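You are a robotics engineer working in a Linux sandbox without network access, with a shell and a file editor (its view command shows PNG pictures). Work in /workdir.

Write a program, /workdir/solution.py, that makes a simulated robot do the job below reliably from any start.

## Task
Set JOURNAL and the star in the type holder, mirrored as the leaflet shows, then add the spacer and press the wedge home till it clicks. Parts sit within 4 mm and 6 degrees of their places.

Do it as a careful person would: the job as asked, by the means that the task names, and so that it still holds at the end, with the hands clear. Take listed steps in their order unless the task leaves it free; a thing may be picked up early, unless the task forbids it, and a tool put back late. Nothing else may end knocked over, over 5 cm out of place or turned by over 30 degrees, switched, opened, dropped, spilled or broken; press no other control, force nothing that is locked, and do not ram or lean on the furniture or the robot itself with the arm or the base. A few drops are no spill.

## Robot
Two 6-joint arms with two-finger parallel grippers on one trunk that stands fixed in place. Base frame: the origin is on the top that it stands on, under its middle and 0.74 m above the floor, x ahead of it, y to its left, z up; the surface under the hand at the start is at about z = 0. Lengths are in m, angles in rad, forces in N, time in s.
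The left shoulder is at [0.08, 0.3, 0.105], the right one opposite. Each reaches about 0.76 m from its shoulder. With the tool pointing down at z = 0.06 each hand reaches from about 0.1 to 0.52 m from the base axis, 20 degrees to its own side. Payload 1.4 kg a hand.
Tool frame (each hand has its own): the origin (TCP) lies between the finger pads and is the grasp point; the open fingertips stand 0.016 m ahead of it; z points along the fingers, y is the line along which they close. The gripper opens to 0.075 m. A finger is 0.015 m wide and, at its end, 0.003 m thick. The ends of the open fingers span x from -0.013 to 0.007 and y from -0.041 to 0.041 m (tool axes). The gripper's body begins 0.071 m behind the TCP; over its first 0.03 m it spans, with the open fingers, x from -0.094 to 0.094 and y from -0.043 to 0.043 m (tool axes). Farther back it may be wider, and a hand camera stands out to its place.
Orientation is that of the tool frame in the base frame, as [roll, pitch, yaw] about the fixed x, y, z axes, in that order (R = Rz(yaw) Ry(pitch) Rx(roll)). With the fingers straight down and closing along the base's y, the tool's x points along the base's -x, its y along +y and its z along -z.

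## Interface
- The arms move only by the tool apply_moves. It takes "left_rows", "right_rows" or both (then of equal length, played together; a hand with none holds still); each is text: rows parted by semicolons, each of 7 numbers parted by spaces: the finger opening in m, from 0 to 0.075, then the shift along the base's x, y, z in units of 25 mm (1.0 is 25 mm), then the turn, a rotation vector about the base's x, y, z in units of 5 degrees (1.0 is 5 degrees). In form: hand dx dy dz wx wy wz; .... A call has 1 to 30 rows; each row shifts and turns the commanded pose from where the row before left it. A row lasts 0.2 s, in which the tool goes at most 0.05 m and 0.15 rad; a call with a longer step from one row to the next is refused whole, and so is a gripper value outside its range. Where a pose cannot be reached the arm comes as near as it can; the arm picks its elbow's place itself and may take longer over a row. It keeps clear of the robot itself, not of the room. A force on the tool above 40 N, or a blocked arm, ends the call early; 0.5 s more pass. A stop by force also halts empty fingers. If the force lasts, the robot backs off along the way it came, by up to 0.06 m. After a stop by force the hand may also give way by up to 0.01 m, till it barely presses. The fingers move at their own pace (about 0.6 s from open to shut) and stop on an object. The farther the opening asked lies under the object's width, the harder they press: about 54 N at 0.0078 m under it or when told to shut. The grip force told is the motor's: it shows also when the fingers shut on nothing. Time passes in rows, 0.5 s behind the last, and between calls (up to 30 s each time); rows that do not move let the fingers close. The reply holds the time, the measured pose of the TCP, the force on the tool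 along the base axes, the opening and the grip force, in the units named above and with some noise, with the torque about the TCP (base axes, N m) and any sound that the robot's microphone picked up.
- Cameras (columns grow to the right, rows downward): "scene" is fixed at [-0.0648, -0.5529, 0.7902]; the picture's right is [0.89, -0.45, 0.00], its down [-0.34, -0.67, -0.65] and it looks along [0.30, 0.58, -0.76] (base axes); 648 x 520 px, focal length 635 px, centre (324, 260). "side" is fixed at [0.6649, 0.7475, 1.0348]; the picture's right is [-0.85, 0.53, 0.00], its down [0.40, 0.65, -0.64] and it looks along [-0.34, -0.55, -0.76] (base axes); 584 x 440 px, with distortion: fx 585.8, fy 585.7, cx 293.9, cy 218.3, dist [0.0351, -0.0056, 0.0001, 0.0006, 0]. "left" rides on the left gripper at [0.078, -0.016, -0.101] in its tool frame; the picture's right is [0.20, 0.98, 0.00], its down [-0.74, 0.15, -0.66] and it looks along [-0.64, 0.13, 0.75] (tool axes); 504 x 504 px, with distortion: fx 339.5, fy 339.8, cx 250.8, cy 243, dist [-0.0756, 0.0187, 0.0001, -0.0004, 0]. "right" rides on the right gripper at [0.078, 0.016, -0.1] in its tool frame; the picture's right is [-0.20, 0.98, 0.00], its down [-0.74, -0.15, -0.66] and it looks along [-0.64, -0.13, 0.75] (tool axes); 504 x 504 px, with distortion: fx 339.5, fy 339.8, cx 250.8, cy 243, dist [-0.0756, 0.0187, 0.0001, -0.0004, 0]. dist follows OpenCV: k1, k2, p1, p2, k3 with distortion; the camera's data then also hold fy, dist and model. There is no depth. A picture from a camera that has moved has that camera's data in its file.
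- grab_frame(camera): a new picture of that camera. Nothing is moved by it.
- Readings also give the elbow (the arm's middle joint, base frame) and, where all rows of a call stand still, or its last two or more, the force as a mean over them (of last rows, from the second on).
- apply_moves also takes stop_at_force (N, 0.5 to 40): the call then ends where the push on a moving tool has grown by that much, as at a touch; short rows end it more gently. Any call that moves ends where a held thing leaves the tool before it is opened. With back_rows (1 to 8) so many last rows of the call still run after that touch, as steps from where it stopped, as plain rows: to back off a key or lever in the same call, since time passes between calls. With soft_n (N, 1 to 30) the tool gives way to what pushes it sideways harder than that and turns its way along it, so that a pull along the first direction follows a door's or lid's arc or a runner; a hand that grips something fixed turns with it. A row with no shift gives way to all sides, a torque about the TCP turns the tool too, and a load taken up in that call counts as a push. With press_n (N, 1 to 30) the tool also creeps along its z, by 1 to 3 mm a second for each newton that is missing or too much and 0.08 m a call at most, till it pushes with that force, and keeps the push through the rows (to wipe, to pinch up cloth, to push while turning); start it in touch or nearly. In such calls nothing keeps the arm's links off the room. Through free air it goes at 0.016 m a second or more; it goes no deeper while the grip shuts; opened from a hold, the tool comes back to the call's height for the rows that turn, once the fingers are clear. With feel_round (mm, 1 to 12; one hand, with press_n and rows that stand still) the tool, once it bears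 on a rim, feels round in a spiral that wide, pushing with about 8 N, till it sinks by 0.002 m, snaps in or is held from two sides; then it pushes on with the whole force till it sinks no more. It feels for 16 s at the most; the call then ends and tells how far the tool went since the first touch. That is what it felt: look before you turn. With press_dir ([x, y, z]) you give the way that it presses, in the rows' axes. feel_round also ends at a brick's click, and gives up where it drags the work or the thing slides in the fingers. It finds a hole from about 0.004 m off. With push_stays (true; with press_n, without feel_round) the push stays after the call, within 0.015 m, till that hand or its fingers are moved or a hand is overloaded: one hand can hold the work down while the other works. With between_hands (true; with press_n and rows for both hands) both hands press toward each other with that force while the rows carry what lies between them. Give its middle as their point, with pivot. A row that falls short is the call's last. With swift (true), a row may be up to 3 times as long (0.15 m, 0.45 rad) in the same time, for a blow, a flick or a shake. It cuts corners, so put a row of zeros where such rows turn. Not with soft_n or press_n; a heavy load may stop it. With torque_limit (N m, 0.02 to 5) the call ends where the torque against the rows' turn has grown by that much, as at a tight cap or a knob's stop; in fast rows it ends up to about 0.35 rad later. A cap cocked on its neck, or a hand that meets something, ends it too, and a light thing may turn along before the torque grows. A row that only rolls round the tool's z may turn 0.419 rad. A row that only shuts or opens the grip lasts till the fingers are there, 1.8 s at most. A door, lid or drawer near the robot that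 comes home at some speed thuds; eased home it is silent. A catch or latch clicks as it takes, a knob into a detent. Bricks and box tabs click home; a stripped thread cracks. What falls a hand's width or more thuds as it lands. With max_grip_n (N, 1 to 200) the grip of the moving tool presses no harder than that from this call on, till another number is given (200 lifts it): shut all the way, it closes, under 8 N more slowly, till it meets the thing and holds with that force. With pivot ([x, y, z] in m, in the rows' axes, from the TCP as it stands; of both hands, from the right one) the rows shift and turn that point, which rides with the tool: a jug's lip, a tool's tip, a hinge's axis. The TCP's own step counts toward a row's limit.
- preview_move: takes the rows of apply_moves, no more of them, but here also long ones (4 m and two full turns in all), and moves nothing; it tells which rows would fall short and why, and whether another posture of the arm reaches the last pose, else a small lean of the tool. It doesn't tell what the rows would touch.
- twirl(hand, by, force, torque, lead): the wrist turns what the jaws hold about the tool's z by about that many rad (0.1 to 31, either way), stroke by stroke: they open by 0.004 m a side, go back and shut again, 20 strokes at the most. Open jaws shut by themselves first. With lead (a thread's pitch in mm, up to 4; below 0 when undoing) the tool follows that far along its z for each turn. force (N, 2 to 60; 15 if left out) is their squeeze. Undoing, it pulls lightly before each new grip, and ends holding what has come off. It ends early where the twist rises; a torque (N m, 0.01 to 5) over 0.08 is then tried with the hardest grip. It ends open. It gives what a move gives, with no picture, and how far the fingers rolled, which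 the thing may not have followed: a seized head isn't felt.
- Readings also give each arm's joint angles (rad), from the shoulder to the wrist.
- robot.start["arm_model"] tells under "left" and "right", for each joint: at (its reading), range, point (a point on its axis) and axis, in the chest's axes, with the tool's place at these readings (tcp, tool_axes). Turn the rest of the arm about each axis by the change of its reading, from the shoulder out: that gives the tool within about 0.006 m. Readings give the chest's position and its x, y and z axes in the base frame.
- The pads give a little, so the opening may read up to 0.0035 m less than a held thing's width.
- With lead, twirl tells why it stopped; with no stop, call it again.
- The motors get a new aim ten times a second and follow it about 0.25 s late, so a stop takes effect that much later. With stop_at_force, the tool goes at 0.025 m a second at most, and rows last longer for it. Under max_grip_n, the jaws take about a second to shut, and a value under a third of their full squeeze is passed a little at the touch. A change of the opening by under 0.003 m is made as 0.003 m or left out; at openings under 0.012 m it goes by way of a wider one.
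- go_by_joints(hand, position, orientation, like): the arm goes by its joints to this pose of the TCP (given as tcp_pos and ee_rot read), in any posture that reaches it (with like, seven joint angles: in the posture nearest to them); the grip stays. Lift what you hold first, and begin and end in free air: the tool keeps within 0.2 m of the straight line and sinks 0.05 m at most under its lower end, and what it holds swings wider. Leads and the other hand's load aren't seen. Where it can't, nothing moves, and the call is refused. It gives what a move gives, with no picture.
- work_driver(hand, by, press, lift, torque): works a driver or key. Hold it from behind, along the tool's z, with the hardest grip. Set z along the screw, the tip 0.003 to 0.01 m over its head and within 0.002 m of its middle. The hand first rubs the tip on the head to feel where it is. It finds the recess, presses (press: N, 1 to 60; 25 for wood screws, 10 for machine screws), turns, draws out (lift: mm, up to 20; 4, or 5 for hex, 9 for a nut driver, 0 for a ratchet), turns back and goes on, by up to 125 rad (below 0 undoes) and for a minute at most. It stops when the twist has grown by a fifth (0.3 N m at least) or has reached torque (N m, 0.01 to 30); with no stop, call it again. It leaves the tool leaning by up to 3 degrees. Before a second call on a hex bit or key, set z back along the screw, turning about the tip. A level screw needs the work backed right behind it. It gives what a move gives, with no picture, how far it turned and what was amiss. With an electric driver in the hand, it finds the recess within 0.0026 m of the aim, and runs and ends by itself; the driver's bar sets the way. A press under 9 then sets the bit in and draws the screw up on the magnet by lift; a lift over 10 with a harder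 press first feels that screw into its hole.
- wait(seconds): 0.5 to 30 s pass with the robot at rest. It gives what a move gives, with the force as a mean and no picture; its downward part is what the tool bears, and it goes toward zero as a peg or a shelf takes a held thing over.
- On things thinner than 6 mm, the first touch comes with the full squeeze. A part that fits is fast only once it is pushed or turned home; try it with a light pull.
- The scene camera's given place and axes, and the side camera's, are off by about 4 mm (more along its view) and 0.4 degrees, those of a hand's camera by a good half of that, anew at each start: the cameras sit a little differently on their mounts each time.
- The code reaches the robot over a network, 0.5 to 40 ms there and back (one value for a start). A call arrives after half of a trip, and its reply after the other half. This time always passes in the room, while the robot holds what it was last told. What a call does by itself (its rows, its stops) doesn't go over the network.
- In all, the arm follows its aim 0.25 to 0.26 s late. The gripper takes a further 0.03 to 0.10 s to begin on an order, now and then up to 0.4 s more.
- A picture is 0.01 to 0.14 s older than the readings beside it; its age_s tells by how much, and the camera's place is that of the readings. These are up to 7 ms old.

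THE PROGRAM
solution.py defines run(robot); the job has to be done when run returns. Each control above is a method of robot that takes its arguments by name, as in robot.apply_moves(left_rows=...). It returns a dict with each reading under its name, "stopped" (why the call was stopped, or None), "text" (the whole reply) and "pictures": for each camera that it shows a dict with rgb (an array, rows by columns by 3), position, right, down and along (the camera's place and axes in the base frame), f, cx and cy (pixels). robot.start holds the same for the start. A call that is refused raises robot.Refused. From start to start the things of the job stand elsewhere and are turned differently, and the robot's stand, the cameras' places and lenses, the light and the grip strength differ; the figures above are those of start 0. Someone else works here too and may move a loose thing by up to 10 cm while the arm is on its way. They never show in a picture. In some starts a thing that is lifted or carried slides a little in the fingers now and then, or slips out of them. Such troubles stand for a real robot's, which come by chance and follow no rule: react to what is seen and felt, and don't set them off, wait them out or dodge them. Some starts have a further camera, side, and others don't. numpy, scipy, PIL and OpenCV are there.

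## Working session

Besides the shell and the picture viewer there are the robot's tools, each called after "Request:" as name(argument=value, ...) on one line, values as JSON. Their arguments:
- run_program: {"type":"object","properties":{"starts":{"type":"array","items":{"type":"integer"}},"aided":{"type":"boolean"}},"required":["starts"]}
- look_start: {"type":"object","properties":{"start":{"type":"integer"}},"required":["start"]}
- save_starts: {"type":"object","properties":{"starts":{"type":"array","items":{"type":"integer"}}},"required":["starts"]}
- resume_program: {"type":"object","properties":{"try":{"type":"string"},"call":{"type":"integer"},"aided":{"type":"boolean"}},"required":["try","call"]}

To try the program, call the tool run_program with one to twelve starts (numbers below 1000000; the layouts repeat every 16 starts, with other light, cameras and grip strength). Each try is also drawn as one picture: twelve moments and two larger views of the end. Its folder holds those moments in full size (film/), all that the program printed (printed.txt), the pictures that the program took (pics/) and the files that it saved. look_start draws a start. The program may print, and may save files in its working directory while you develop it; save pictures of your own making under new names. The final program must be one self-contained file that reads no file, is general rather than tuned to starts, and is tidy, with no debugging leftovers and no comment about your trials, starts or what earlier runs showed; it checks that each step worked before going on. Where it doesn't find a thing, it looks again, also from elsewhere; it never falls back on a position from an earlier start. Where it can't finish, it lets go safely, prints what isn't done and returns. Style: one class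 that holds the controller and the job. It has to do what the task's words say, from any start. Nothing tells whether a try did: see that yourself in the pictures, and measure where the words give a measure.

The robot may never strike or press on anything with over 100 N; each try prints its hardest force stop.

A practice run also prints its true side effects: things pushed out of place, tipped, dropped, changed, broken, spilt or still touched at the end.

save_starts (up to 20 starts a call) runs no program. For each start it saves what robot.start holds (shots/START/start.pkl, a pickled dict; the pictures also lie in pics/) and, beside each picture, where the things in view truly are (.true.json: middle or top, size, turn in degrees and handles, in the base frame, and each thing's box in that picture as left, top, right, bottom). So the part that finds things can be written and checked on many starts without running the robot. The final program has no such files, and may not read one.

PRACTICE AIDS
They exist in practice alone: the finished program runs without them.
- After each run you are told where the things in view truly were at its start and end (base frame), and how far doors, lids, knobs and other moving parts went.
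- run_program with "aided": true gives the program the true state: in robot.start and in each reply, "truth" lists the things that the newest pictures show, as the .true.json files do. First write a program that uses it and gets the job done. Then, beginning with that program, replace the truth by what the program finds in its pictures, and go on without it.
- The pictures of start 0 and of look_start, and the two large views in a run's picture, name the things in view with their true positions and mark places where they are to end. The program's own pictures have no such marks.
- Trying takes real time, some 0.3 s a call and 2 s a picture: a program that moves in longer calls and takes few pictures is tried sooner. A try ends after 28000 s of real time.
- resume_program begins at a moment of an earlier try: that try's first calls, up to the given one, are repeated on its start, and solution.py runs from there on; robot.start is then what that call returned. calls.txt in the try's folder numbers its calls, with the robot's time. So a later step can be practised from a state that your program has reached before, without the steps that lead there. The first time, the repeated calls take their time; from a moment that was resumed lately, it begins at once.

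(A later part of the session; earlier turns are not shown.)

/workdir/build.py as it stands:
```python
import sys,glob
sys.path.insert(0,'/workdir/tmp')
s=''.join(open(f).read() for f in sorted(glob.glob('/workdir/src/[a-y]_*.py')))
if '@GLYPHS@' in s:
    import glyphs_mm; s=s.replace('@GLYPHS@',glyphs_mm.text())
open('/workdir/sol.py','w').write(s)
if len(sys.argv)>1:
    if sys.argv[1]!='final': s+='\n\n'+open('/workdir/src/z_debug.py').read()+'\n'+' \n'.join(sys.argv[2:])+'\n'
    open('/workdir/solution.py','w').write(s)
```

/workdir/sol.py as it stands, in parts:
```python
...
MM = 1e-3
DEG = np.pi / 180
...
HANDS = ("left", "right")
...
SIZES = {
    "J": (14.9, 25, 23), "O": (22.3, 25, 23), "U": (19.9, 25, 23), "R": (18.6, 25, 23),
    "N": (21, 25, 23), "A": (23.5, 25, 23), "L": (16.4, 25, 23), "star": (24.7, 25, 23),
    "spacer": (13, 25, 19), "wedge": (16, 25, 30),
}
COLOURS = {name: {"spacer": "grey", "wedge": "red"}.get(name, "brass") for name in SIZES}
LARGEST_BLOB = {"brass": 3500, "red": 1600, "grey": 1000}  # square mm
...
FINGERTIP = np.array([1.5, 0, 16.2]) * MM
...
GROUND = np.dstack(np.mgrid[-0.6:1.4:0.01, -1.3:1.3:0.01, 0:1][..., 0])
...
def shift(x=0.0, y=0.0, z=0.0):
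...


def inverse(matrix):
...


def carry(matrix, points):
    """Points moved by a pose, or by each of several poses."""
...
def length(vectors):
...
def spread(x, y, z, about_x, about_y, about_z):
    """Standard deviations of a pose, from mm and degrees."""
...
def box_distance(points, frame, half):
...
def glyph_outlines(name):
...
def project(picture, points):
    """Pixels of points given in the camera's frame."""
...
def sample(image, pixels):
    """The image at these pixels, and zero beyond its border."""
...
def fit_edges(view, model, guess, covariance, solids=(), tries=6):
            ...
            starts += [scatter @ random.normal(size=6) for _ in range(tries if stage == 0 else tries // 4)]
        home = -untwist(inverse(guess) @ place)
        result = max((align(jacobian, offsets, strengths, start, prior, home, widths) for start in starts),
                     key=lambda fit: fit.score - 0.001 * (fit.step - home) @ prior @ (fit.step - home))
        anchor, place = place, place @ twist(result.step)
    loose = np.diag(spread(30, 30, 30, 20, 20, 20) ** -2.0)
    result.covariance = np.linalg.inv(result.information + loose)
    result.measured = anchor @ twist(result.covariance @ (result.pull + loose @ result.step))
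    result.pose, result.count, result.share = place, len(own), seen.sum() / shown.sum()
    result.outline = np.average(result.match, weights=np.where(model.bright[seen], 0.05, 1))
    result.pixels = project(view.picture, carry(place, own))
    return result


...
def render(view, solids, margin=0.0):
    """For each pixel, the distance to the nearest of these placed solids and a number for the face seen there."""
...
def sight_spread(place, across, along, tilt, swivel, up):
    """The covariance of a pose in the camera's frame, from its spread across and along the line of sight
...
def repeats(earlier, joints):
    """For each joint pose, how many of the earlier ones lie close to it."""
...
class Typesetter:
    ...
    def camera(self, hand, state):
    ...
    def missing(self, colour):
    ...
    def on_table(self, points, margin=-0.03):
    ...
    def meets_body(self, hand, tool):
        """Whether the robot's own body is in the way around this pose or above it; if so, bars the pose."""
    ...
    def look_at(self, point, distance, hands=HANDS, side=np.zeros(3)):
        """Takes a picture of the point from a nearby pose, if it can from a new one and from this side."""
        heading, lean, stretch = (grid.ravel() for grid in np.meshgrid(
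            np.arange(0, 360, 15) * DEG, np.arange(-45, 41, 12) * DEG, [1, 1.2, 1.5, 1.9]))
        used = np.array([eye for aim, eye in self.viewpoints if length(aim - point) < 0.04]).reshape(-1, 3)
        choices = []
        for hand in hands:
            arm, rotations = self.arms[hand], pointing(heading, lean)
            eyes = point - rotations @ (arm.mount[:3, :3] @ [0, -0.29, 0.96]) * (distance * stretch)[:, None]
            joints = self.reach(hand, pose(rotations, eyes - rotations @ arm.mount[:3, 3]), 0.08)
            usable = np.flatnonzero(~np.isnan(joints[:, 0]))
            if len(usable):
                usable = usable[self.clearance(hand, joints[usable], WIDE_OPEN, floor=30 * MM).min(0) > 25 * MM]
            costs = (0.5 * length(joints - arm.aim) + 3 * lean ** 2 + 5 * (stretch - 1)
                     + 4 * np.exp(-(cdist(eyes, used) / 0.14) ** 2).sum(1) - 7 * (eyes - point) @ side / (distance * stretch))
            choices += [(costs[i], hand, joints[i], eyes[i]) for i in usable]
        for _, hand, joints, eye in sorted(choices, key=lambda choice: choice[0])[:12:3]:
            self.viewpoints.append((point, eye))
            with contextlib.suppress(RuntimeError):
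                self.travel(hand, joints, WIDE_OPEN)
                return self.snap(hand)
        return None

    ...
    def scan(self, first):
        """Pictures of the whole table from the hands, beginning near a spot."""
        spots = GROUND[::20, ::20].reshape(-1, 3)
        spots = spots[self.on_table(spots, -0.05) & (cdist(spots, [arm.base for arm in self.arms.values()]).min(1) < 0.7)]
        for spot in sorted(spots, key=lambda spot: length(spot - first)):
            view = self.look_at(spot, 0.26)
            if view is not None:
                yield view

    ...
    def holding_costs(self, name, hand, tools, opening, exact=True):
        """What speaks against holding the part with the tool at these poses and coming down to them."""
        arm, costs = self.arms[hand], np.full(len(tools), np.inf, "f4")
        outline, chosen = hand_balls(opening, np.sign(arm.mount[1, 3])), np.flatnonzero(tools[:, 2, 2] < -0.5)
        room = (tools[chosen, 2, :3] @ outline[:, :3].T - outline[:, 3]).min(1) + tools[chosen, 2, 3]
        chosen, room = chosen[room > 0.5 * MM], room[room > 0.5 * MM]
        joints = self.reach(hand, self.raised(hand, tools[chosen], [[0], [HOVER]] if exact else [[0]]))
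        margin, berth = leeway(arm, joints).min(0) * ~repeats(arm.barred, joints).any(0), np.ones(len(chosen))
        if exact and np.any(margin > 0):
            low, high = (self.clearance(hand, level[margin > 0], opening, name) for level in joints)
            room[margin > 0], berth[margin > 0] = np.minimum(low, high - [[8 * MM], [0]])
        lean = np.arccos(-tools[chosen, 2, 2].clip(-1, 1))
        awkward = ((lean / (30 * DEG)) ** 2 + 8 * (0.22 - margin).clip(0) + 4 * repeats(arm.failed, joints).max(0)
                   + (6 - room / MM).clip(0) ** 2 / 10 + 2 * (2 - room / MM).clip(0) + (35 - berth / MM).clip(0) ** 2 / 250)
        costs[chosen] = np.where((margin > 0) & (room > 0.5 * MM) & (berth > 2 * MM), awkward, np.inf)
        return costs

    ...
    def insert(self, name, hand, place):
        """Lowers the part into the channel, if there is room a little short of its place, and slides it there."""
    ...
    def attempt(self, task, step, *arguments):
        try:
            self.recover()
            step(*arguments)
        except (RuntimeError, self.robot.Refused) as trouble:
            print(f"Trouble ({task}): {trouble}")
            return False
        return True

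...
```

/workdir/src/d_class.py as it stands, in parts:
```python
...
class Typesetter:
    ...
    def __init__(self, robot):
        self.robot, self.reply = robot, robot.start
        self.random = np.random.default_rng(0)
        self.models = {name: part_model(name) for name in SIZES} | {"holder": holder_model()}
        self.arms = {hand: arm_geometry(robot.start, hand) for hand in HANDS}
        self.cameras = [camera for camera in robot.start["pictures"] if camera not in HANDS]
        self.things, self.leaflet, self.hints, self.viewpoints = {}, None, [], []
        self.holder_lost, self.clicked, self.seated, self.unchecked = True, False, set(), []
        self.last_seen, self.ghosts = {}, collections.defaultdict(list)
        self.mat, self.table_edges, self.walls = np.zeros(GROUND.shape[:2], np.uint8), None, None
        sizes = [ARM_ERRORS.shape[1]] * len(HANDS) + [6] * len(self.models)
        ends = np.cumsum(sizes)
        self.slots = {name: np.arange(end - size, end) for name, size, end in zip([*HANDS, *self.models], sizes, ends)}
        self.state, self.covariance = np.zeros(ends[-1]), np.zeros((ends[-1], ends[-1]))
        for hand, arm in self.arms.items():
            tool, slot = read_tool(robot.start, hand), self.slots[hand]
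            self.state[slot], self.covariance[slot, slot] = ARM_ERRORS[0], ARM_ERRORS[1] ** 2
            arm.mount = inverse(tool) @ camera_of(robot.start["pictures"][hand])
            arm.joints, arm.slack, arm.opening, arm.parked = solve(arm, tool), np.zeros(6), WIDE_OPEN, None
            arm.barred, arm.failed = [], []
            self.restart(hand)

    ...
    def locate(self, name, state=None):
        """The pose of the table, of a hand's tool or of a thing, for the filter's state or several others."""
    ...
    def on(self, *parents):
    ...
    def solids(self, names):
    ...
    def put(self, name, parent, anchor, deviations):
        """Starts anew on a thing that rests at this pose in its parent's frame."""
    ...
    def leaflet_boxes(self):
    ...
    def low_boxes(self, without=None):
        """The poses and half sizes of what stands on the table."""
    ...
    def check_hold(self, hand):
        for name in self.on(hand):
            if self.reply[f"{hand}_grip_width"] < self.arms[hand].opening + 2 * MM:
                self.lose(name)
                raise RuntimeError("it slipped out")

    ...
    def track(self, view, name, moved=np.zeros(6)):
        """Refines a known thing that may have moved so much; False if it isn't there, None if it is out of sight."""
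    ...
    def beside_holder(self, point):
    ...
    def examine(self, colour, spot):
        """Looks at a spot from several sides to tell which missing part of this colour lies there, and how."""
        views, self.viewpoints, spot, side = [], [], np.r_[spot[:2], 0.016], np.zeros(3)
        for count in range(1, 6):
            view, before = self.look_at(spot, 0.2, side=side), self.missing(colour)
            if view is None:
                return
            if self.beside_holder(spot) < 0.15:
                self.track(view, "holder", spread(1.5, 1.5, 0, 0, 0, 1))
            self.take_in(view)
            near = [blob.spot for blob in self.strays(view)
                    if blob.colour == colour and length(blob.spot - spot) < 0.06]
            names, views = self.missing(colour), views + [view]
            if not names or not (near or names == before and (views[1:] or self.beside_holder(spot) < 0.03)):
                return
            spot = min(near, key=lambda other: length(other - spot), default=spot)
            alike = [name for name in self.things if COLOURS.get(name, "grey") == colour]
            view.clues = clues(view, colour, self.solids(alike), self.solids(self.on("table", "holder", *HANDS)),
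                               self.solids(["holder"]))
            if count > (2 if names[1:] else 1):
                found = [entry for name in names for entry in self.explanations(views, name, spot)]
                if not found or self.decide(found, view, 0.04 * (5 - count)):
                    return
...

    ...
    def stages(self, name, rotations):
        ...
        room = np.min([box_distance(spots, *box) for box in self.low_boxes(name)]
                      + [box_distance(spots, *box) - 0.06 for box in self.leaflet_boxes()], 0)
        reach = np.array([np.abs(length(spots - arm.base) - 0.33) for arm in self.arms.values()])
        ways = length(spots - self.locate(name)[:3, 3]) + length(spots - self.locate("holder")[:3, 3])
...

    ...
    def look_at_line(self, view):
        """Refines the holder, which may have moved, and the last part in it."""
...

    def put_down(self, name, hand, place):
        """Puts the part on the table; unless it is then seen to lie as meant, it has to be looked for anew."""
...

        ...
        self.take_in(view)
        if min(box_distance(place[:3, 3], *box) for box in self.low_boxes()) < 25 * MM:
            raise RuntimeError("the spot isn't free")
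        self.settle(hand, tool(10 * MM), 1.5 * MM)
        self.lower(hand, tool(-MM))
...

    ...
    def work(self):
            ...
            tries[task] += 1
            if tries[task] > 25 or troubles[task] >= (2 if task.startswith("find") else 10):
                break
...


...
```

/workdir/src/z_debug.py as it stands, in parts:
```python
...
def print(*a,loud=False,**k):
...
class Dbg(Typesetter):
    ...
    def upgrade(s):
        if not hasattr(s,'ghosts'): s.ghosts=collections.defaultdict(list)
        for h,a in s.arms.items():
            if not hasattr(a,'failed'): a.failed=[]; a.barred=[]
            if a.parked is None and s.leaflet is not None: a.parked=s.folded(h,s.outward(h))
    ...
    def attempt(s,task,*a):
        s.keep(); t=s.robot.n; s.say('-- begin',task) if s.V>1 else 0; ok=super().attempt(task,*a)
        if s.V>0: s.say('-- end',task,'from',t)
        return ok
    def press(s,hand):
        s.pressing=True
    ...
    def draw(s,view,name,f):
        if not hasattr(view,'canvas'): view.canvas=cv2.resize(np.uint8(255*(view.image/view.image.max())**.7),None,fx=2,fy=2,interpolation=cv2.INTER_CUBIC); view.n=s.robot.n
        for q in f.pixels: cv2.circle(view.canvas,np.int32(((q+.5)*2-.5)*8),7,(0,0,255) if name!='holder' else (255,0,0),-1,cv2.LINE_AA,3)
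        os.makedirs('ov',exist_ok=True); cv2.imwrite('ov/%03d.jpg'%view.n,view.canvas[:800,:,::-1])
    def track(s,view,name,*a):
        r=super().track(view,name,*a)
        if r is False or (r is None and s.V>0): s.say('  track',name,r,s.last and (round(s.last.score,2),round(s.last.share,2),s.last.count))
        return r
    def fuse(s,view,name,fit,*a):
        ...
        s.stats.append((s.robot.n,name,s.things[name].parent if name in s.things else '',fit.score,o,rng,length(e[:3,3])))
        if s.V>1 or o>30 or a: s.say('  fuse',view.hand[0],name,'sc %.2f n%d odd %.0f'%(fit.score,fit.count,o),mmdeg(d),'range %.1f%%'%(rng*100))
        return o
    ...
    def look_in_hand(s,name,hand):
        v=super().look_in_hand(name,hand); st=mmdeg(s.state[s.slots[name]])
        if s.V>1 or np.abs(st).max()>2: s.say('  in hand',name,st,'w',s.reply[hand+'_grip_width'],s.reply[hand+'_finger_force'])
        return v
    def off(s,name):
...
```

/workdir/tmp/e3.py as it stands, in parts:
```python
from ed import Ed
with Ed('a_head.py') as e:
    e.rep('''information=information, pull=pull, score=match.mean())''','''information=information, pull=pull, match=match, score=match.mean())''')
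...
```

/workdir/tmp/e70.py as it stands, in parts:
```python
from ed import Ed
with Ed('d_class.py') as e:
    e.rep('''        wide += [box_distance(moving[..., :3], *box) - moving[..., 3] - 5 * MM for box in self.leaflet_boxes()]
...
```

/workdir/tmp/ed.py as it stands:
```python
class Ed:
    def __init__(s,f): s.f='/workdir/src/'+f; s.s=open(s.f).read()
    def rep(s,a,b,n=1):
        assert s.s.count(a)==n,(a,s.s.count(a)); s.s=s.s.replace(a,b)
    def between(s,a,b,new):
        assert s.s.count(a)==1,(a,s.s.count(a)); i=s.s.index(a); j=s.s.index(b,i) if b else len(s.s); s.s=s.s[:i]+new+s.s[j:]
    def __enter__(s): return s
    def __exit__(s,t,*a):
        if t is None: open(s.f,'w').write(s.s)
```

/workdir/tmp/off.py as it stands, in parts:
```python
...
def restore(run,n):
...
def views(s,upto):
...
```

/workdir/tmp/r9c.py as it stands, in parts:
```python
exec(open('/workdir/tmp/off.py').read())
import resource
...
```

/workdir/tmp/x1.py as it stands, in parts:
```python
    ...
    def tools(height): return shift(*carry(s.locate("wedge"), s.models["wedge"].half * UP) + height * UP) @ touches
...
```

View /workdir/runs/030_start0/film.png

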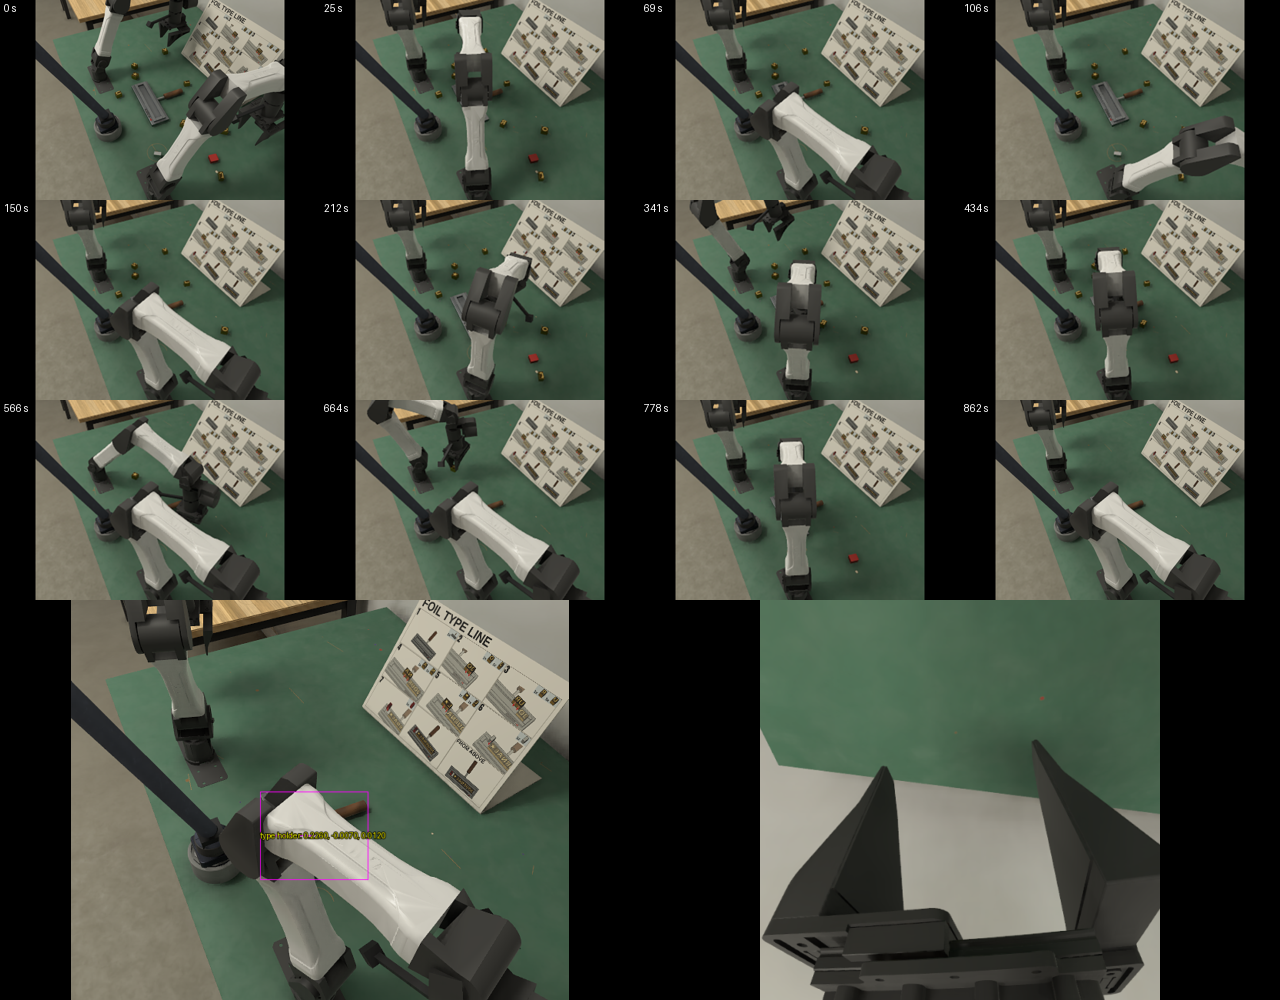

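```bash
cd /workdir && for d in runs/025_* runs/030_*; do echo $d $(grep -c "track holder False" $d/v.txt) $(grep "track holder False" $d/v.txt | head -8 | sed 's/.*False//' | tr '\n' ' '); done; python3 tmp/lg.py 030_start0 223 232 | cut -c1-200; cat tmp/v.py
```

```text
runs/025_start0 0
runs/025_start10 0
runs/025_start11 0
runs/025_start13 0
runs/025_start6 2 (0.29, 0.4, 345) (0.51, 0.94, 718)
runs/025_start9 0
runs/030_start0 26 (0.24, 0.8, 608) (0.17, 0.59, 494) (0.23, 1.0, 746) (0.3, 0.7, 594) (0.32, 0.97, 674) (0.3, 1.0, 637) (0.24, 0.64, 484) (0.37, 0.44, 374)
runs/030_start15 0
runs/030_start17 0
runs/030_start18 0
runs/030_start4 0
runs/030_start7 0
223 pic
225 r 6 cmd [-74.   80.1 -14. ]  pos [114.1  48.9  80.5] rot [176.   1. -96.] F [0.1, -1.1, -1.0] w 0.0245 
226 pic
227 r 6 cmd [ -1.1  -0.7 -42.3]  pos [111.8  48.6  45.2] rot [177.   1. -96.] F [0.8, 2.1, 4.5] w 0.0245 
228 r 3 cmd [ 0.8 -0.  -5.1]  pos [113.2  48.6  44.8] rot [177.   1. -96.] F [0.4, 1.3, 6.6] w 0.0245 
229 r 3 cmd [ 1.1 -0.4 -4.7]  pos [113.6  48.4  44.5] rot [176.   1. -96.] F [0.0, 0.7, 6.5] w 0.0245 
230 r 6 cmd [  0.6  -0.6 -15.3]  pos [113.4  48.1  43.8] rot [177.   2. -96.] F [-0.3, -1.0, 13.8] w 0.0245 
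231 r 8 cmd [-1.1  3.1 67. ]  pos [112.9  49.8  78.3] rot [176.   1. -96.] F [0.2, -0.3, -1.2] w 0.0245 
# v.py run n1 n2 ... : montage of the grab_frame pictures with these call numbers
import sys,pickle,glob,cv2,numpy as np
run=sys.argv[1]; st,log,_=pickle.load(open(glob.glob(f'/workdir/runs/{run}*')[0]+'/log.pkl','rb'))
opt=dict(a.split('=') for a in sys.argv[2:] if '=' in a); ns=[]
for a in sys.argv[2:]:
    if '=' in a: continue
    if '-' in a: lo,hi=map(int,a.split('-')); ns+=[i+1 for i in range(lo-1,min(hi,len(log))) if log[i][0]=='grab_frame']
    else: ns.append(int(a))
ims=[]; S=int(opt.get('s',400))
for n in ns:
    k,a,r=log[n-1]
    if k!='grab_frame': print(n,k); continue
    im=cv2.imdecode(r['pictures'][a['camera']]['rgb'],1)
    if 'crop' in opt: x0,y0,x1,y1=map(int,opt['crop'].split(',')); im=im[y0:y1,x0:x1]
    im=np.uint8(255*(im/np.percentile(im,99.7)).clip(0,1)**.8); im=cv2.resize(im,(S,S*im.shape[0]//im.shape[1]),interpolation=cv2.INTER_AREA if S<im.shape[1] else cv2.INTER_CUBIC)
    c=np.zeros((S if 'crop' not in opt else im.shape[0],S,3),np.uint8); c[:im.shape[0]]=im; cv2.putText(c,'%d %s'%(n,a['camera']),(4,16),0,.5,(255,255,0),1); ims.append(c)
cols=int(opt.get('c',3)); ims+=[0*ims[0]]*(-len(ims)%cols)
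cv2.imwrite('/workdir/tmp/m.png',np.vstack([np.hstack(ims[k:k+cols]) for k in range(0,len(ims),cols)])[...,::-1])
```

```bash
cd /workdir && grep -B6 -A8 "track holder False" runs/025_start6/v.txt | cut -c1-200
```

```text
#45 t52  examine brass [0.233, -0.433]
#48 t54  identify [0.22, -0.46] J vs truth [-13. -11.  -1.] -3 tilt 0/0
#48 t54  examine brass [0.296, 0.187]
#53 t60  identify [0.317, 0.23] L vs truth [-2. -4. -1.] -1 tilt 0/0
#53 t60  identify [0.286, 0.171] N vs truth [-2. -2. -1.] -2 tilt 0/0
#53 t60  examine brass [0.312, 0.046]
#56 t62   track holder False (0.29, 0.4, 345)
#56 t62  identify [0.321, 0.038] U vs truth [-0. -2. -1.] -3 tilt 0/0
#68 t73  examine brass [0.235, -0.431]
#71 t75  examine brass [0.352, -0.402]
#74 t77  examine brass [0.289, -0.052]
#80 t85  identify [0.204, 0.056] star vs truth [ 1. -4. -1.] -2 tilt 0/0
#80 t85  examine brass [0.219, -0.046]
#89 t100   decide False [('A', 0.46, 0.41), ('A', 0.46, 0.41), ('A', 0.45, 0.4), ('A', 0.44, 0.39)] 
#92 t106   track holder False (0.51, 0.94, 718)
#92 t106   decide False [('A', 0.41, 0.36), ('A', 0.41, 0.36), ('A', 0.4, 0.35), ('A', 0.39, 0.34)] 
#98 t120   decide False [('A', 0.38, 0.33), ('A', 0.38, 0.33), ('A', 0.35, 0.3), ('A', 0.35, 0.3)] 
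#101 t125   decide False [('A', 0.39, 0.34), ('A', 0.39, 0.34), ('A', 0.37, 0.32), ('A', 0.37, 0.32)] 
#101 t125  examine brass [0.154, -0.041]
#104 t129  identify [0.128, 0.121] A vs truth [ 3.  1. -0.] -3 tilt 0/0
#104 t129 -- end find J from 39
#104 t129  examine red [0.313, -0.235]
#110 t135   decide True [('wedge', 0.85, 0.8), ('wedge', 0.85, 0.8), ('wedge', 0.8, 0.8), ('wedge', 0.8, 0.8)] ('vs truth [ -8. -11.   0.] -150 tilt 90/90', 'table')
```

```bash
cd /workdir && python3 tmp/v.py 025_start6 56 83 86 89 92 98 s=400; head -12 runs/025_start6/v.txt | cut -c1-200; grep -n "TRUTH" runs/025_start6/v.txt; python3 tmp/tr.py 025_start6 30 110 holder U | cut -c1-200 | head -20
```

```text
86 apply_moves
#39 t46 survey done; outward [70, 70] vs truth [ -4.  -6. -12.] -2 tilt 0/0 | vs truth [  -5.    4. -133.] -0 tilt 0/0
#39 t46 -- end survey the table from 0
#39 t46  examine brass [0.33, -0.333]
#42 t50  identify [0.319, -0.357] O vs truth [ -9. -10.  -1.] 177 tilt 0/0
#42 t50  examine brass [0.346, -0.405]
#45 t52  identify [0.335, -0.431] R vs truth [-11. -12.  -1.] -2 tilt 0/0
#45 t52  examine brass [0.233, -0.433]
#48 t54  identify [0.22, -0.46] J vs truth [-13. -11.  -1.] -3 tilt 0/0
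#48 t54  examine brass [0.296, 0.187]
#53 t60  identify [0.317, 0.23] L vs truth [-2. -4. -1.] -1 tilt 0/0
#53 t60  identify [0.286, 0.171] N vs truth [-2. -2. -1.] -2 tilt 0/0
#53 t60  examine brass [0.312, 0.046]
168:TRUTH J [-1, 1, 0] y0 t0 | O [-1, 0, 0] y-180 t0 | U [0, 1, 0] y0 t0 | R [1, 0, 0] y0 t0 | N [1, 1, 0] y0 t0 | A [1, 2, 0] y0 t0 | L [1, 1, 0] y0 t0 | star [1, 1, 0] y0 t0 | spacer [1, 0, 1] y-180 t0 | wedge [0, 1, 0] y-179 t0Traceback (most recent call last):
  File "/workdir/tmp/tr.py", line 8, in <module>
    x=' | '.join('%s %s y%.1f t%s'%(n,((carry(inverse(H),tr[n]['centre'])-place_of(n)[:3,3])*1e3).round(1).tolist(),(tr[n]['yaw']-t['yaw']+180)%360-180,tr[n]['tilt']) for n in names if n in new)+' H %s %s'%(t['centre'],t['yaw'])
      ~~~~~~~~~~^^^^^^^^^^^^^^^^^^^^^^^^^^^^^^^^^^^^^^^^^^^^^^^^^^^^^^^^^^^^^^^^^^^^^^^^^^^^^^^^^^^^^^^^^^^^^^^^^^^^^^^^^^^^^^^^^^^^^^^^^^^^^^^^^^^^^^^^^^^^^^^^^^^^^^^^^^^^^^^^^^^^^^^^^^^^^^^^^^
  File "/workdir/tmp/tr.py", line 8, in <genexpr>
    x=' | '.join('%s %s y%.1f t%s'%(n,((carry(inverse(H),tr[n]['centre'])-place_of(n)[:3,3])*1e3).round(1).tolist(),(tr[n]['yaw']-t['yaw']+180)%360-180,tr[n]['tilt']) for n in names if n in new)+' H %s %s'%(t['centre'],t['yaw'])
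                                                                          ~~~~~~~~^^^
  File "/workdir/tmp/_s.py", line 257, in place_of
    gap, index = (2 * CHANNEL[0] - widths.sum()) / (len(widths) + 1), list(SIZES).index(name)
                                                                      ~~~~~~~~~~~~~~~~~^^^^^^
ValueError: 'holder' is not in list
```

View /workdir/tmp/m.png

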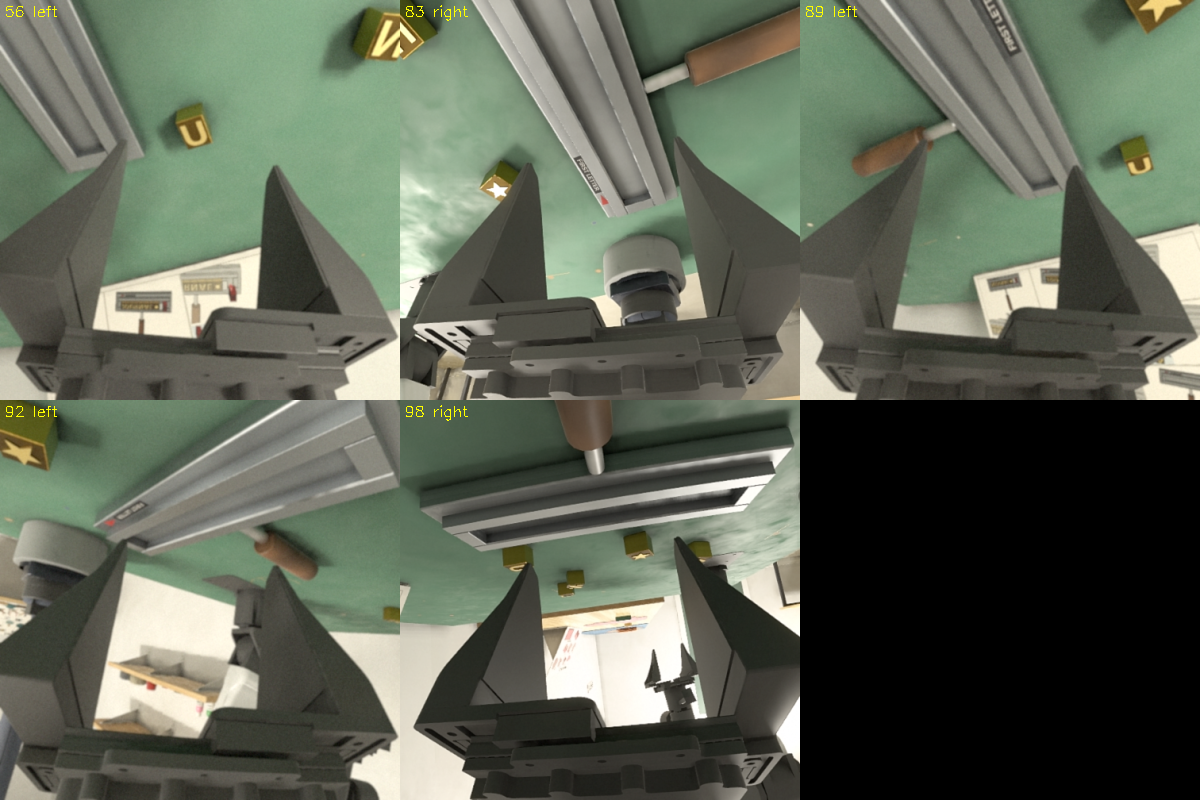

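```bash
cd /workdir/tmp && cat > e71.py <<'EOF'
from ed import Ed
with Ed('d_class.py') as e:
    e.rep('''        views, self.viewpoints, spot, side = [], [], np.r_[spot[:2], 0.016], np.zeros(3)
''','''        views, self.viewpoints, spot, side, doubts = [], [], np.r_[spot[:2], 0.016], np.zeros(3), 0
''')
    e.rep('''            if self.beside_holder(spot) < 0.15:
                self.track(view, "holder", spread(1.5, 1.5, 0, 0, 0, 1))
''','''            if self.beside_holder(spot) < 0.15:
                doubts += self.track(view, "holder", spread(1.5, 1.5, 0, 0, 0, 1)) is False
                if doubts > 1:
                    self.look_at_line(view)
''')
    e.rep('''        if min(box_distance(place[:3, 3], *box) for box in self.low_boxes()) < 25 * MM:
            raise RuntimeError("the spot isn't free")
''','''        if not self.is_bare(view, place[:3, 3]):
            self.taken.append(place[:3, 3])
            raise RuntimeError("the spot isn't free")
''')
    e.rep('''    def put_down(self, name, hand, place):''','''    def is_bare(self, view, spot):
        """Whether nothing is known or seen to lie on the table around the spot."""
        patch = spot * [1, 1, 0] + np.mgrid[-30:31:3, -30:31:3, 0:1].reshape(3, -1).T * MM
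        pixels = project(view.picture, carry(inverse(view.camera), patch))
        seen = sample(view.free * (render(view, self.solids(self.on(*HANDS)), 3 * MM)[1] == 0), pixels)
        return (seen @ sample(view.colours["mat"], pixels) >= 0.88 * seen.sum()
                and min(box_distance(spot, *box) for box in self.low_boxes()) > 25 * MM)

    def put_down(self, name, hand, place):''')
    e.rep('''                      + [box_distance(spots, *box) - 0.06 for box in self.leaflet_boxes()], 0)''',
          '''                      + [box_distance(spots, *box) - 0.06 for box in self.leaflet_boxes()]
                      + [length(spots - spot) - 0.02 for spot in self.taken], 0)''')
    e.rep('''        self.last_seen, self.ghosts = {}, collections.defaultdict(list)''','''        self.last_seen, self.ghosts, self.taken = {}, collections.defaultdict(list), []''')
    e.rep('''(2 if task.startswith("find") else 10)''','''(3 if task.startswith("find") else 10)''')
with Ed('z_debug.py') as e:
    e.rep('''        for h,a in s.arms.items():
            if not hasattr(a,'failed')''','''        if not hasattr(s,'taken'): s.taken=[]
        for h,a in s.arms.items():
            if not hasattr(a,'failed')''')
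EOF
python3 e71.py; cd ..; python3 build.py
cat > tmp/t71.py <<'EOF'
exec(open('/workdir/tmp/off.py').read())
import re
# fraction of mat at every put_down hover picture
for run in sorted(glob.glob('/workdir/runs/030_*')+glob.glob('/workdir/runs/025_*')):
    if not os.path.exists(run+'/log.pkl'): continue
    run=run.split('/')[-1]; L=open(f'/workdir/runs/{run}/v.txt').read().split('\n')
    for i,l in enumerate(L):
        m=re.match(r'#(\d+) t\d+ plan (\w+) (\w+) table',l)
        if not m: continue
        end=next(x for x in L[i:] if '-- end' in x); n1=int(end.split()[0][1:]); n0=int(end.split()[-1])
        s=restore(run,n0); name,hand=m.group(2),m.group(3); spot=np.r_[[float(x) for x in re.findall(r'\[([^\]]*)\]',l)[-1].split()],0]
        vs=[]
        for v in views(s,n1):
            if v.hand!=hand: continue
            tip=carry(s.locate(hand),FINGERTIP)
            if length(tip[:2]-spot[:2])<.03 and tip[2]>.04 and s.reply[hand+'_grip_width']<.032 and s.reply[hand+'_finger_force']>10:
                s.put(name,hand,shift(0,0,.014),spread(1,1,1,1,1,1)); 
                patch = tip * [1, 1, 0] + np.mgrid[-30:31:3, -30:31:3, 0:1].reshape(3, -1).T * MM
                px = project(v.picture, carry(inverse(v.camera), patch))
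                seen = sample(v.free * (render(v, s.solids([name]), 8 * MM)[1] == 0), px)
                print(run,v.n,name,'seen %.2f mat %.2f'%(seen.mean(),seen@sample(v.colours['mat'],px)/seen.sum())); break
EOF
timeout 560 python3 tmp/t71.py
```

```text
025_start0 301 A seen 0.63 mat 1.00
025_start0 437 star seen 0.63 mat 1.00
025_start10 233 U seen 0.94 mat 1.00
025_start10 534 A seen 1.00 mat 1.00
025_start10 810 wedge seen 0.15 mat 1.00
025_start11 160 J seen 0.18 mat 1.00
025_start11 445 N seen 0.62 mat 1.00
025_start11 563 N seen 0.62 mat 1.00
025_start13 194 J seen 0.74 mat 1.00
025_start13 313 U seen 0.82 mat 0.99
025_start13 451 R seen 0.93 mat 1.00
025_start13 908 wedge seen 0.62 mat 1.00
025_start13 1015 wedge seen 0.98 mat 1.00
025_start6 541 wedge seen 0.12 mat 0.99
030_start0 765 A seen 0.77 mat 1.00
030_start0 1092 star seen 0.76 mat 1.00
030_start0 1224 spacer seen 0.43 mat 1.00
030_start0 1385 wedge seen 0.13 mat 0.99
030_start15 585 star seen 0.65 mat 1.00
030_start15 812 wedge seen 0.95 mat 1.00
030_start17 728 spacer seen 0.55 mat 1.00
030_start17 1107 wedge seen 0.99 mat 1.00
030_start18 538 O seen 0.39 mat 1.00
030_start18 893 R seen 0.66 mat 1.00
030_start18 1522 L seen 0.71 mat 1.00
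030_start4 704 U seen 0.15 mat 0.99
030_start4 1176 wedge seen 0.61 mat 1.00
030_start4 1264 wedge seen 0.93 mat 1.00
030_start7 1710 N seen 0.21 mat 1.00
030_start7 2080 wedge seen 0.94 mat 1.00
```

```bash
cd /workdir && sed -i 's/>= 0.88 \* seen.sum()/>= 0.92 * seen.sum()/' src/d_class.py && python3 build.py && awk 'length>120{print FILENAME":"FNR": "length": "$0}' sol.py | cut -c1-200; wc sol.py; sed -n 30,62p sol.py; python3 -m pyflakes sol.py 2>&1 | head; python3 -m pycodestyle --version; cat tmp/glyphs_mm.py
```

```text
sol.py:84: 121: FINGER_EDGES = [((-9.5, -0.35, 11), (-48.8, 2.2, -32)), ((6, 3.3, 13), (6, 7.4, -10)), ((6.2, 8.6, -14), (6.2, 22, -46))]
sol.py:245: 125:         loops = [rings[1], rings[2, ::-1]] + [np.c_[line / MM, np.full(len(line), z + 0.4)] for line in glyph_outlines(name)]
sol.py:1279: 126:                      + 4 * np.exp(-(cdist(eyes, used) / 0.14) ** 2).sum(1) - 7 * (eyes - point) @ side / (distance * stretch))
sol.py:1445: 126:                 fit = self.fit(view, "holder", guess, sight_spread(guess, 4 * MM, 0.04, 3 * DEG, 2 * DEG, view.camera[2, :3]))
sol.py:1480: 122:         spots = spots[self.on_table(spots, -0.05) & (cdist(spots, [arm.base for arm in self.arms.values()]).min(1) < 0.7)]
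sol.py:1522: 124:                    + (6 - room / MM).clip(0) ** 2 / 10 + 2 * (2 - room / MM).clip(0) + (35 - berth / MM).clip(0) ** 2 / 250)
sol.py:1571: 124:                 if np.isfinite(total.min()) and holding not in HANDS and self.meets_body(HANDS[hand], place @ tools[grasp]):
sol.py:1833: 126:         steps += [(f"find {self.missing(colour)[0]}", self.search, colour) for colour in LARGEST_BLOB if self.missing(colour)]
  1878  12962 103622 sol.py
}
COLOURS = {name: {"spacer": "grey", "wedge": "red"}.get(name, "brass") for name in SIZES}
LARGEST_BLOB = {"brass": 3500, "red": 1600, "grey": 1000}  # square mm
LEAST_MATCH = collections.defaultdict(lambda: 0.55, spacer=0.45, wedge=0.45)  # share of edges that a fit has to find
REVERSIBLE = ("O", "N", "spacer", "wedge")  # the same after half a turn
GLYPH_PIXEL = 0.7 * MM
# Outlines (x y x y ... in mm) of the mirrored faces; a second outline is a hole.
GLYPHS = {
    "J": ["-5.6 9.6 -5.6 -5 -4.4 -7.9 -2.6 -9.3 0 -9.8 2.5 -9.3 4.5 -7.8 5.7 -4.3 2.1 -3.6 1.3 -5.9 0 -6.4 -1.2 "
          "-6 -2 -4.7 -2 6.3 1.2 6.3 1.2 9.6"],
    "O": ["9.4 0 8.8 4.1 6.9 7.1 3.9 9 0 9.7 -3.9 9 -6.9 7.1 -8.8 4.1 -9.5 0 -8.9 -4.1 -6.9 -7.1 -3.9 -9 0 -9.6 "
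          "3.9 -9 6.9 -7.1 8.8 -4.1",
          "4.6 -3.4 2.8 -5.6 0 -6.3 -2.9 -5.7 -4.7 -3.4 -5.4 0 -4.7 3.4 -2.9 5.6 0 6.4 2.9 5.7 4.7 3.4 5.3 0"],
    "U": ["-8.1 9.7 -8.1 -2.7 -7.5 -5.7 -5.8 -7.9 -3.4 -9.2 0 -9.7 3.4 -9.3 5.9 -8 7.5 -5.8 8.1 -2.7 8.2 9.6 4.1 "
          "9.6 4 -3 2.9 -5.5 0 -6.4 -2.9 -5.5 -4 -3 -4 9.7"],
    "R": ["7.4 9.7 -1.3 9.7 -4.5 8.9 -6.4 6.8 -6.9 3.9 -6.2 0.6 -3.5 -1.8 -7.6 -9.7 -3.6 -9.6 0 -2.5 3.8 -2.3 3.9 "
          "-9.7 7.4 -9.7",
          "3.8 0.9 -1.2 1 -2.9 1.8 -3.4 3.7 -2.9 5.5 -1.2 6.3 3.8 6.3"],
    "N": ["-8.6 9.6 -8.7 -9.7 -3.6 -9.6 4.9 4.8 4.6 -9.6 8.6 -9.6 8.7 9.6 3.6 9.6 -4.9 -4.8 -4.6 9.6"],
    "A": ["-2.6 9.6 -10.1 -9.6 -5.6 -9.6 -3.7 -4.8 3.7 -4.8 5.6 -9.6 10.1 -9.7 2.6 9.6",
          "0 6.3 2.7 -1.6 -2.7 -1.5"],
    "L": ["6.3 9.7 2.7 9.7 2.5 -6.2 -6.4 -6.2 -6.4 -9.6 6.3 -9.6"],
    "star": ["0 11.1 -2.9 3.9 -10.6 3.4 -4.6 -1.5 -6.7 -9 -0.1 -4.7 6.7 -9 4.5 -1.4 10.5 3.5 2.8 3.9"],
}

# Holder frame: on the table under the channel's middle, x to the first letter, y to the handle.
FLOOR, RAIL_TOP = 14 * MM, 23 * MM
CHANNEL = (97.5 * MM, 13 * MM)  # half length and half width
# The holder's plate, rails, stops and handle, each as its middle and half its size in mm.
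HOLDER_BLOCKS = [
    ((0, 0, 7), (117, 37, 7)), ((0, 19, 11.5), (109.3, 6, 11.5)), ((0, -19, 11.5), (109.3, 6, 11.5)),
    ((103.4, 0, 11.5), (5.9, 13, 11.5)), ((-103.4, 0, 11.5), (5.9, 13, 11.5)), ((0, 96, 11), (11, 60, 11)),
]
python3.13: No module named pyflakes
import numpy as np,pickle,textwrap
CNT={'J':[16],'O':[16,12],'U':[18],'R':[13,7],'N':[10],'A':[8,3],'L':[6],'star':[10]}
def text():
    par=pickle.load(open('/workdir/tmp/par_use.pkl','rb')); out=[]
    for n,cs in CNT.items():
        V=par[n][1:].reshape(-1,2)*1.028; parts=[]
        for l in np.split(V,np.cumsum(cs)[:-1]):
            s=' '.join('%g'%(round(v,1)+0.0) for v in l.ravel()); w=textwrap.wrap(s,102,break_on_hyphens=False)
            parts.append(('\n'+' '*(len(n)+9)).join('"%s%s"'%(x,' ' if k<len(w)-1 else '') for k,x in enumerate(w)))
        out.append('    "%s": ['%n+(',\n'+' '*(len(n)+9)).join(parts)+'],')
    return '\n'.join(out)
python3.13: No module named pycodestyle
```

```bash
cd /workdir/tmp && cat > e72.py <<'EOF'
from ed import Ed
with Ed('a_head.py') as e:
    e.rep('''FINGER_EDGES = [((-9.5, -0.35, 11), (-48.8, 2.2, -32)), ((6, 3.3, 13), (6, 7.4, -10)), ((6.2, 8.6, -14), (6.2, 22, -46))]
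''','''FINGER_EDGES = [
    ((-9.5, -0.35, 11), (-48.8, 2.2, -32)), ((6, 3.3, 13), (6, 7.4, -10)), ((6.2, 8.6, -14), (6.2, 22, -46)),
]
''')
    e.rep('''        loops = [rings[1], rings[2, ::-1]] + [np.c_[line / MM, np.full(len(line), z + 0.4)] for line in glyph_outlines(name)]
''','''        loops = [rings[1], rings[2, ::-1]] + [np.insert(line / MM, 2, z + 0.4, 1) for line in glyph_outlines(name)]
''')
    e.rep('''    result.pixels = project(view.picture, carry(place, own))
''','')
    e.rep('''result.pose, result.count, result.share = place, len(own), seen.sum() / shown.sum()''','''result.pose, result.share = place, seen.sum() / shown.sum()''')
with Ed('d_class.py') as e:
    e.rep('''            costs = (0.5 * length(joints - arm.aim) + 3 * lean ** 2 + 5 * (stretch - 1)
                     + 4 * np.exp(-(cdist(eyes, used) / 0.14) ** 2).sum(1) - 7 * (eyes - point) @ side / (distance * stretch))
''','''            costs = 0.5 * length(joints - arm.aim) + 3 * lean ** 2 + 5 * (stretch - 1)
            costs += 4 * np.exp(-(cdist(eyes, used) / 0.14) ** 2).sum(1)
            costs -= 7 * (eyes - point) @ side / (distance * stretch)
''')
    e.rep('''                fit = self.fit(view, "holder", guess, sight_spread(guess, 4 * MM, 0.04, 3 * DEG, 2 * DEG, view.camera[2, :3]))
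''','''                doubt = sight_spread(guess, 4 * MM, 0.04, 3 * DEG, 2 * DEG, view.camera[2, :3])
                fit = self.fit(view, "holder", guess, doubt)
''')
    e.rep('''        spots = GROUND[::20, ::20].reshape(-1, 3)
        spots = spots[self.on_table(spots, -0.05) & (cdist(spots, [arm.base for arm in self.arms.values()]).min(1) < 0.7)]
''','''        spots, bases = GROUND[::20, ::20].reshape(-1, 3), [arm.base for arm in self.arms.values()]
        spots = spots[self.on_table(spots, -0.05) & (cdist(spots, bases).min(1) < 0.7)]
''')
    e.rep('''        awkward = ((lean / (30 * DEG)) ** 2 + 8 * (0.22 - margin).clip(0) + 4 * repeats(arm.failed, joints).max(0)
                   + (6 - room / MM).clip(0) ** 2 / 10 + 2 * (2 - room / MM).clip(0) + (35 - berth / MM).clip(0) ** 2 / 250)
        costs[chosen] = np.where((margin > 0) & (room > 0.5 * MM) & (berth > 2 * MM), awkward, np.inf)
''','''        awkward = (lean / (30 * DEG)) ** 2 + 8 * (0.22 - margin).clip(0) + 4 * repeats(arm.failed, joints).max(0)
        tight = (6 - room / MM).clip(0) ** 2 / 10 + 2 * (2 - room / MM).clip(0) + (35 - berth / MM).clip(0) ** 2 / 250
        costs[chosen] = np.where((margin > 0) & (room > 0.5 * MM) & (berth > 2 * MM), awkward + tight, np.inf)
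''')
    e.rep('''                if np.isfinite(total.min()) and holding not in HANDS and self.meets_body(HANDS[hand], place @ tools[grasp]):
                    here[hand, similar] = np.inf
                elif np.isfinite(total.min()) and self.meets_body(HANDS[hand], targets[target] @ tools[grasp]):
''','''                possible = np.isfinite(total.min())
                if possible and holding not in HANDS and self.meets_body(HANDS[hand], place @ tools[grasp]):
                    here[hand, similar] = np.inf
                elif possible and self.meets_body(HANDS[hand], targets[target] @ tools[grasp]):
''')
    e.rep('''        steps += [(f"find {self.missing(colour)[0]}", self.search, colour) for colour in LARGEST_BLOB if self.missing(colour)]
''','''        steps += [(f"find {name}", self.search, COLOURS[name]) for name in SIZES if name not in self.things]
''')
    e.rep('''except (RuntimeError, self.robot.Refused) as trouble:''','''except (RuntimeError, ValueError, self.robot.Refused) as trouble:''')
with Ed('z_debug.py') as e:
    e.rep('''for q in f.pixels:''','''for q in project(view.picture,carry(f.pose,s.models[name].points)):''')
    e.rep(''',s.last.count))''','''))''')
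    e.rep("""'sc %.2f n%d odd %.0f'%(fit.score,fit.count,o)""","""'sc %.2f odd %.0f'%(fit.score,o)""")
    e.rep('''ok=super().attempt(task,*a)''','''ok=super().attempt(task,s.guard,*a)''')
    e.rep('''    def press(s,hand):''','''    def guard(s,step,*a):
        try: step(*a)
        except ValueError: print(traceback.format_exc()); raise
    def press(s,hand):''')
EOF
python3 e72.py; cd ..; python3 build.py; awk 'length>120{print FILENAME":"FNR": "length": "$0}' sol.py | cut -c1-200; grep -n "\.count" sol.py
python3 - <<'EOF'
import ast,re
src=open('/workdir/sol.py').read(); t=ast.parse(src)
names=[n.name for n in ast.walk(t) if isinstance(n,ast.FunctionDef)]+[x.id for n in t.body if isinstance(n,ast.Assign) for tg in n.targets for x in ast.walk(tg) if isinstance(x,ast.Name)]
print([n for n in names if len(re.findall(r'\b'+n+r'\b',src))<2])
for f in ast.walk(t):
    if isinstance(f,ast.FunctionDef):
        st={x.id for x in ast.walk(f) if isinstance(x,ast.Name) and isinstance(x.ctx,ast.Store)}|{a.arg for a in f.args.args}
        ld={x.id for x in ast.walk(f) if isinstance(x,ast.Name) and isinstance(x.ctx,ast.Load)}
        u=st-ld-{'_','self'}
        if u: print(f.name,u)
EOF
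```

```text
1360:        hand, home = max(HANDS, key=[view.hand for view in views].count), self.locate("holder") @ place_of(name)
['run', '__init__']
```

```bash
cd /workdir && python3 build.py dbg "Dbg.V=1" && rm -rf runs/00*/pics runs/01*/pics runs/02[0-4]*/pics; du -sh runs
```

```text
4.1G	runs
```

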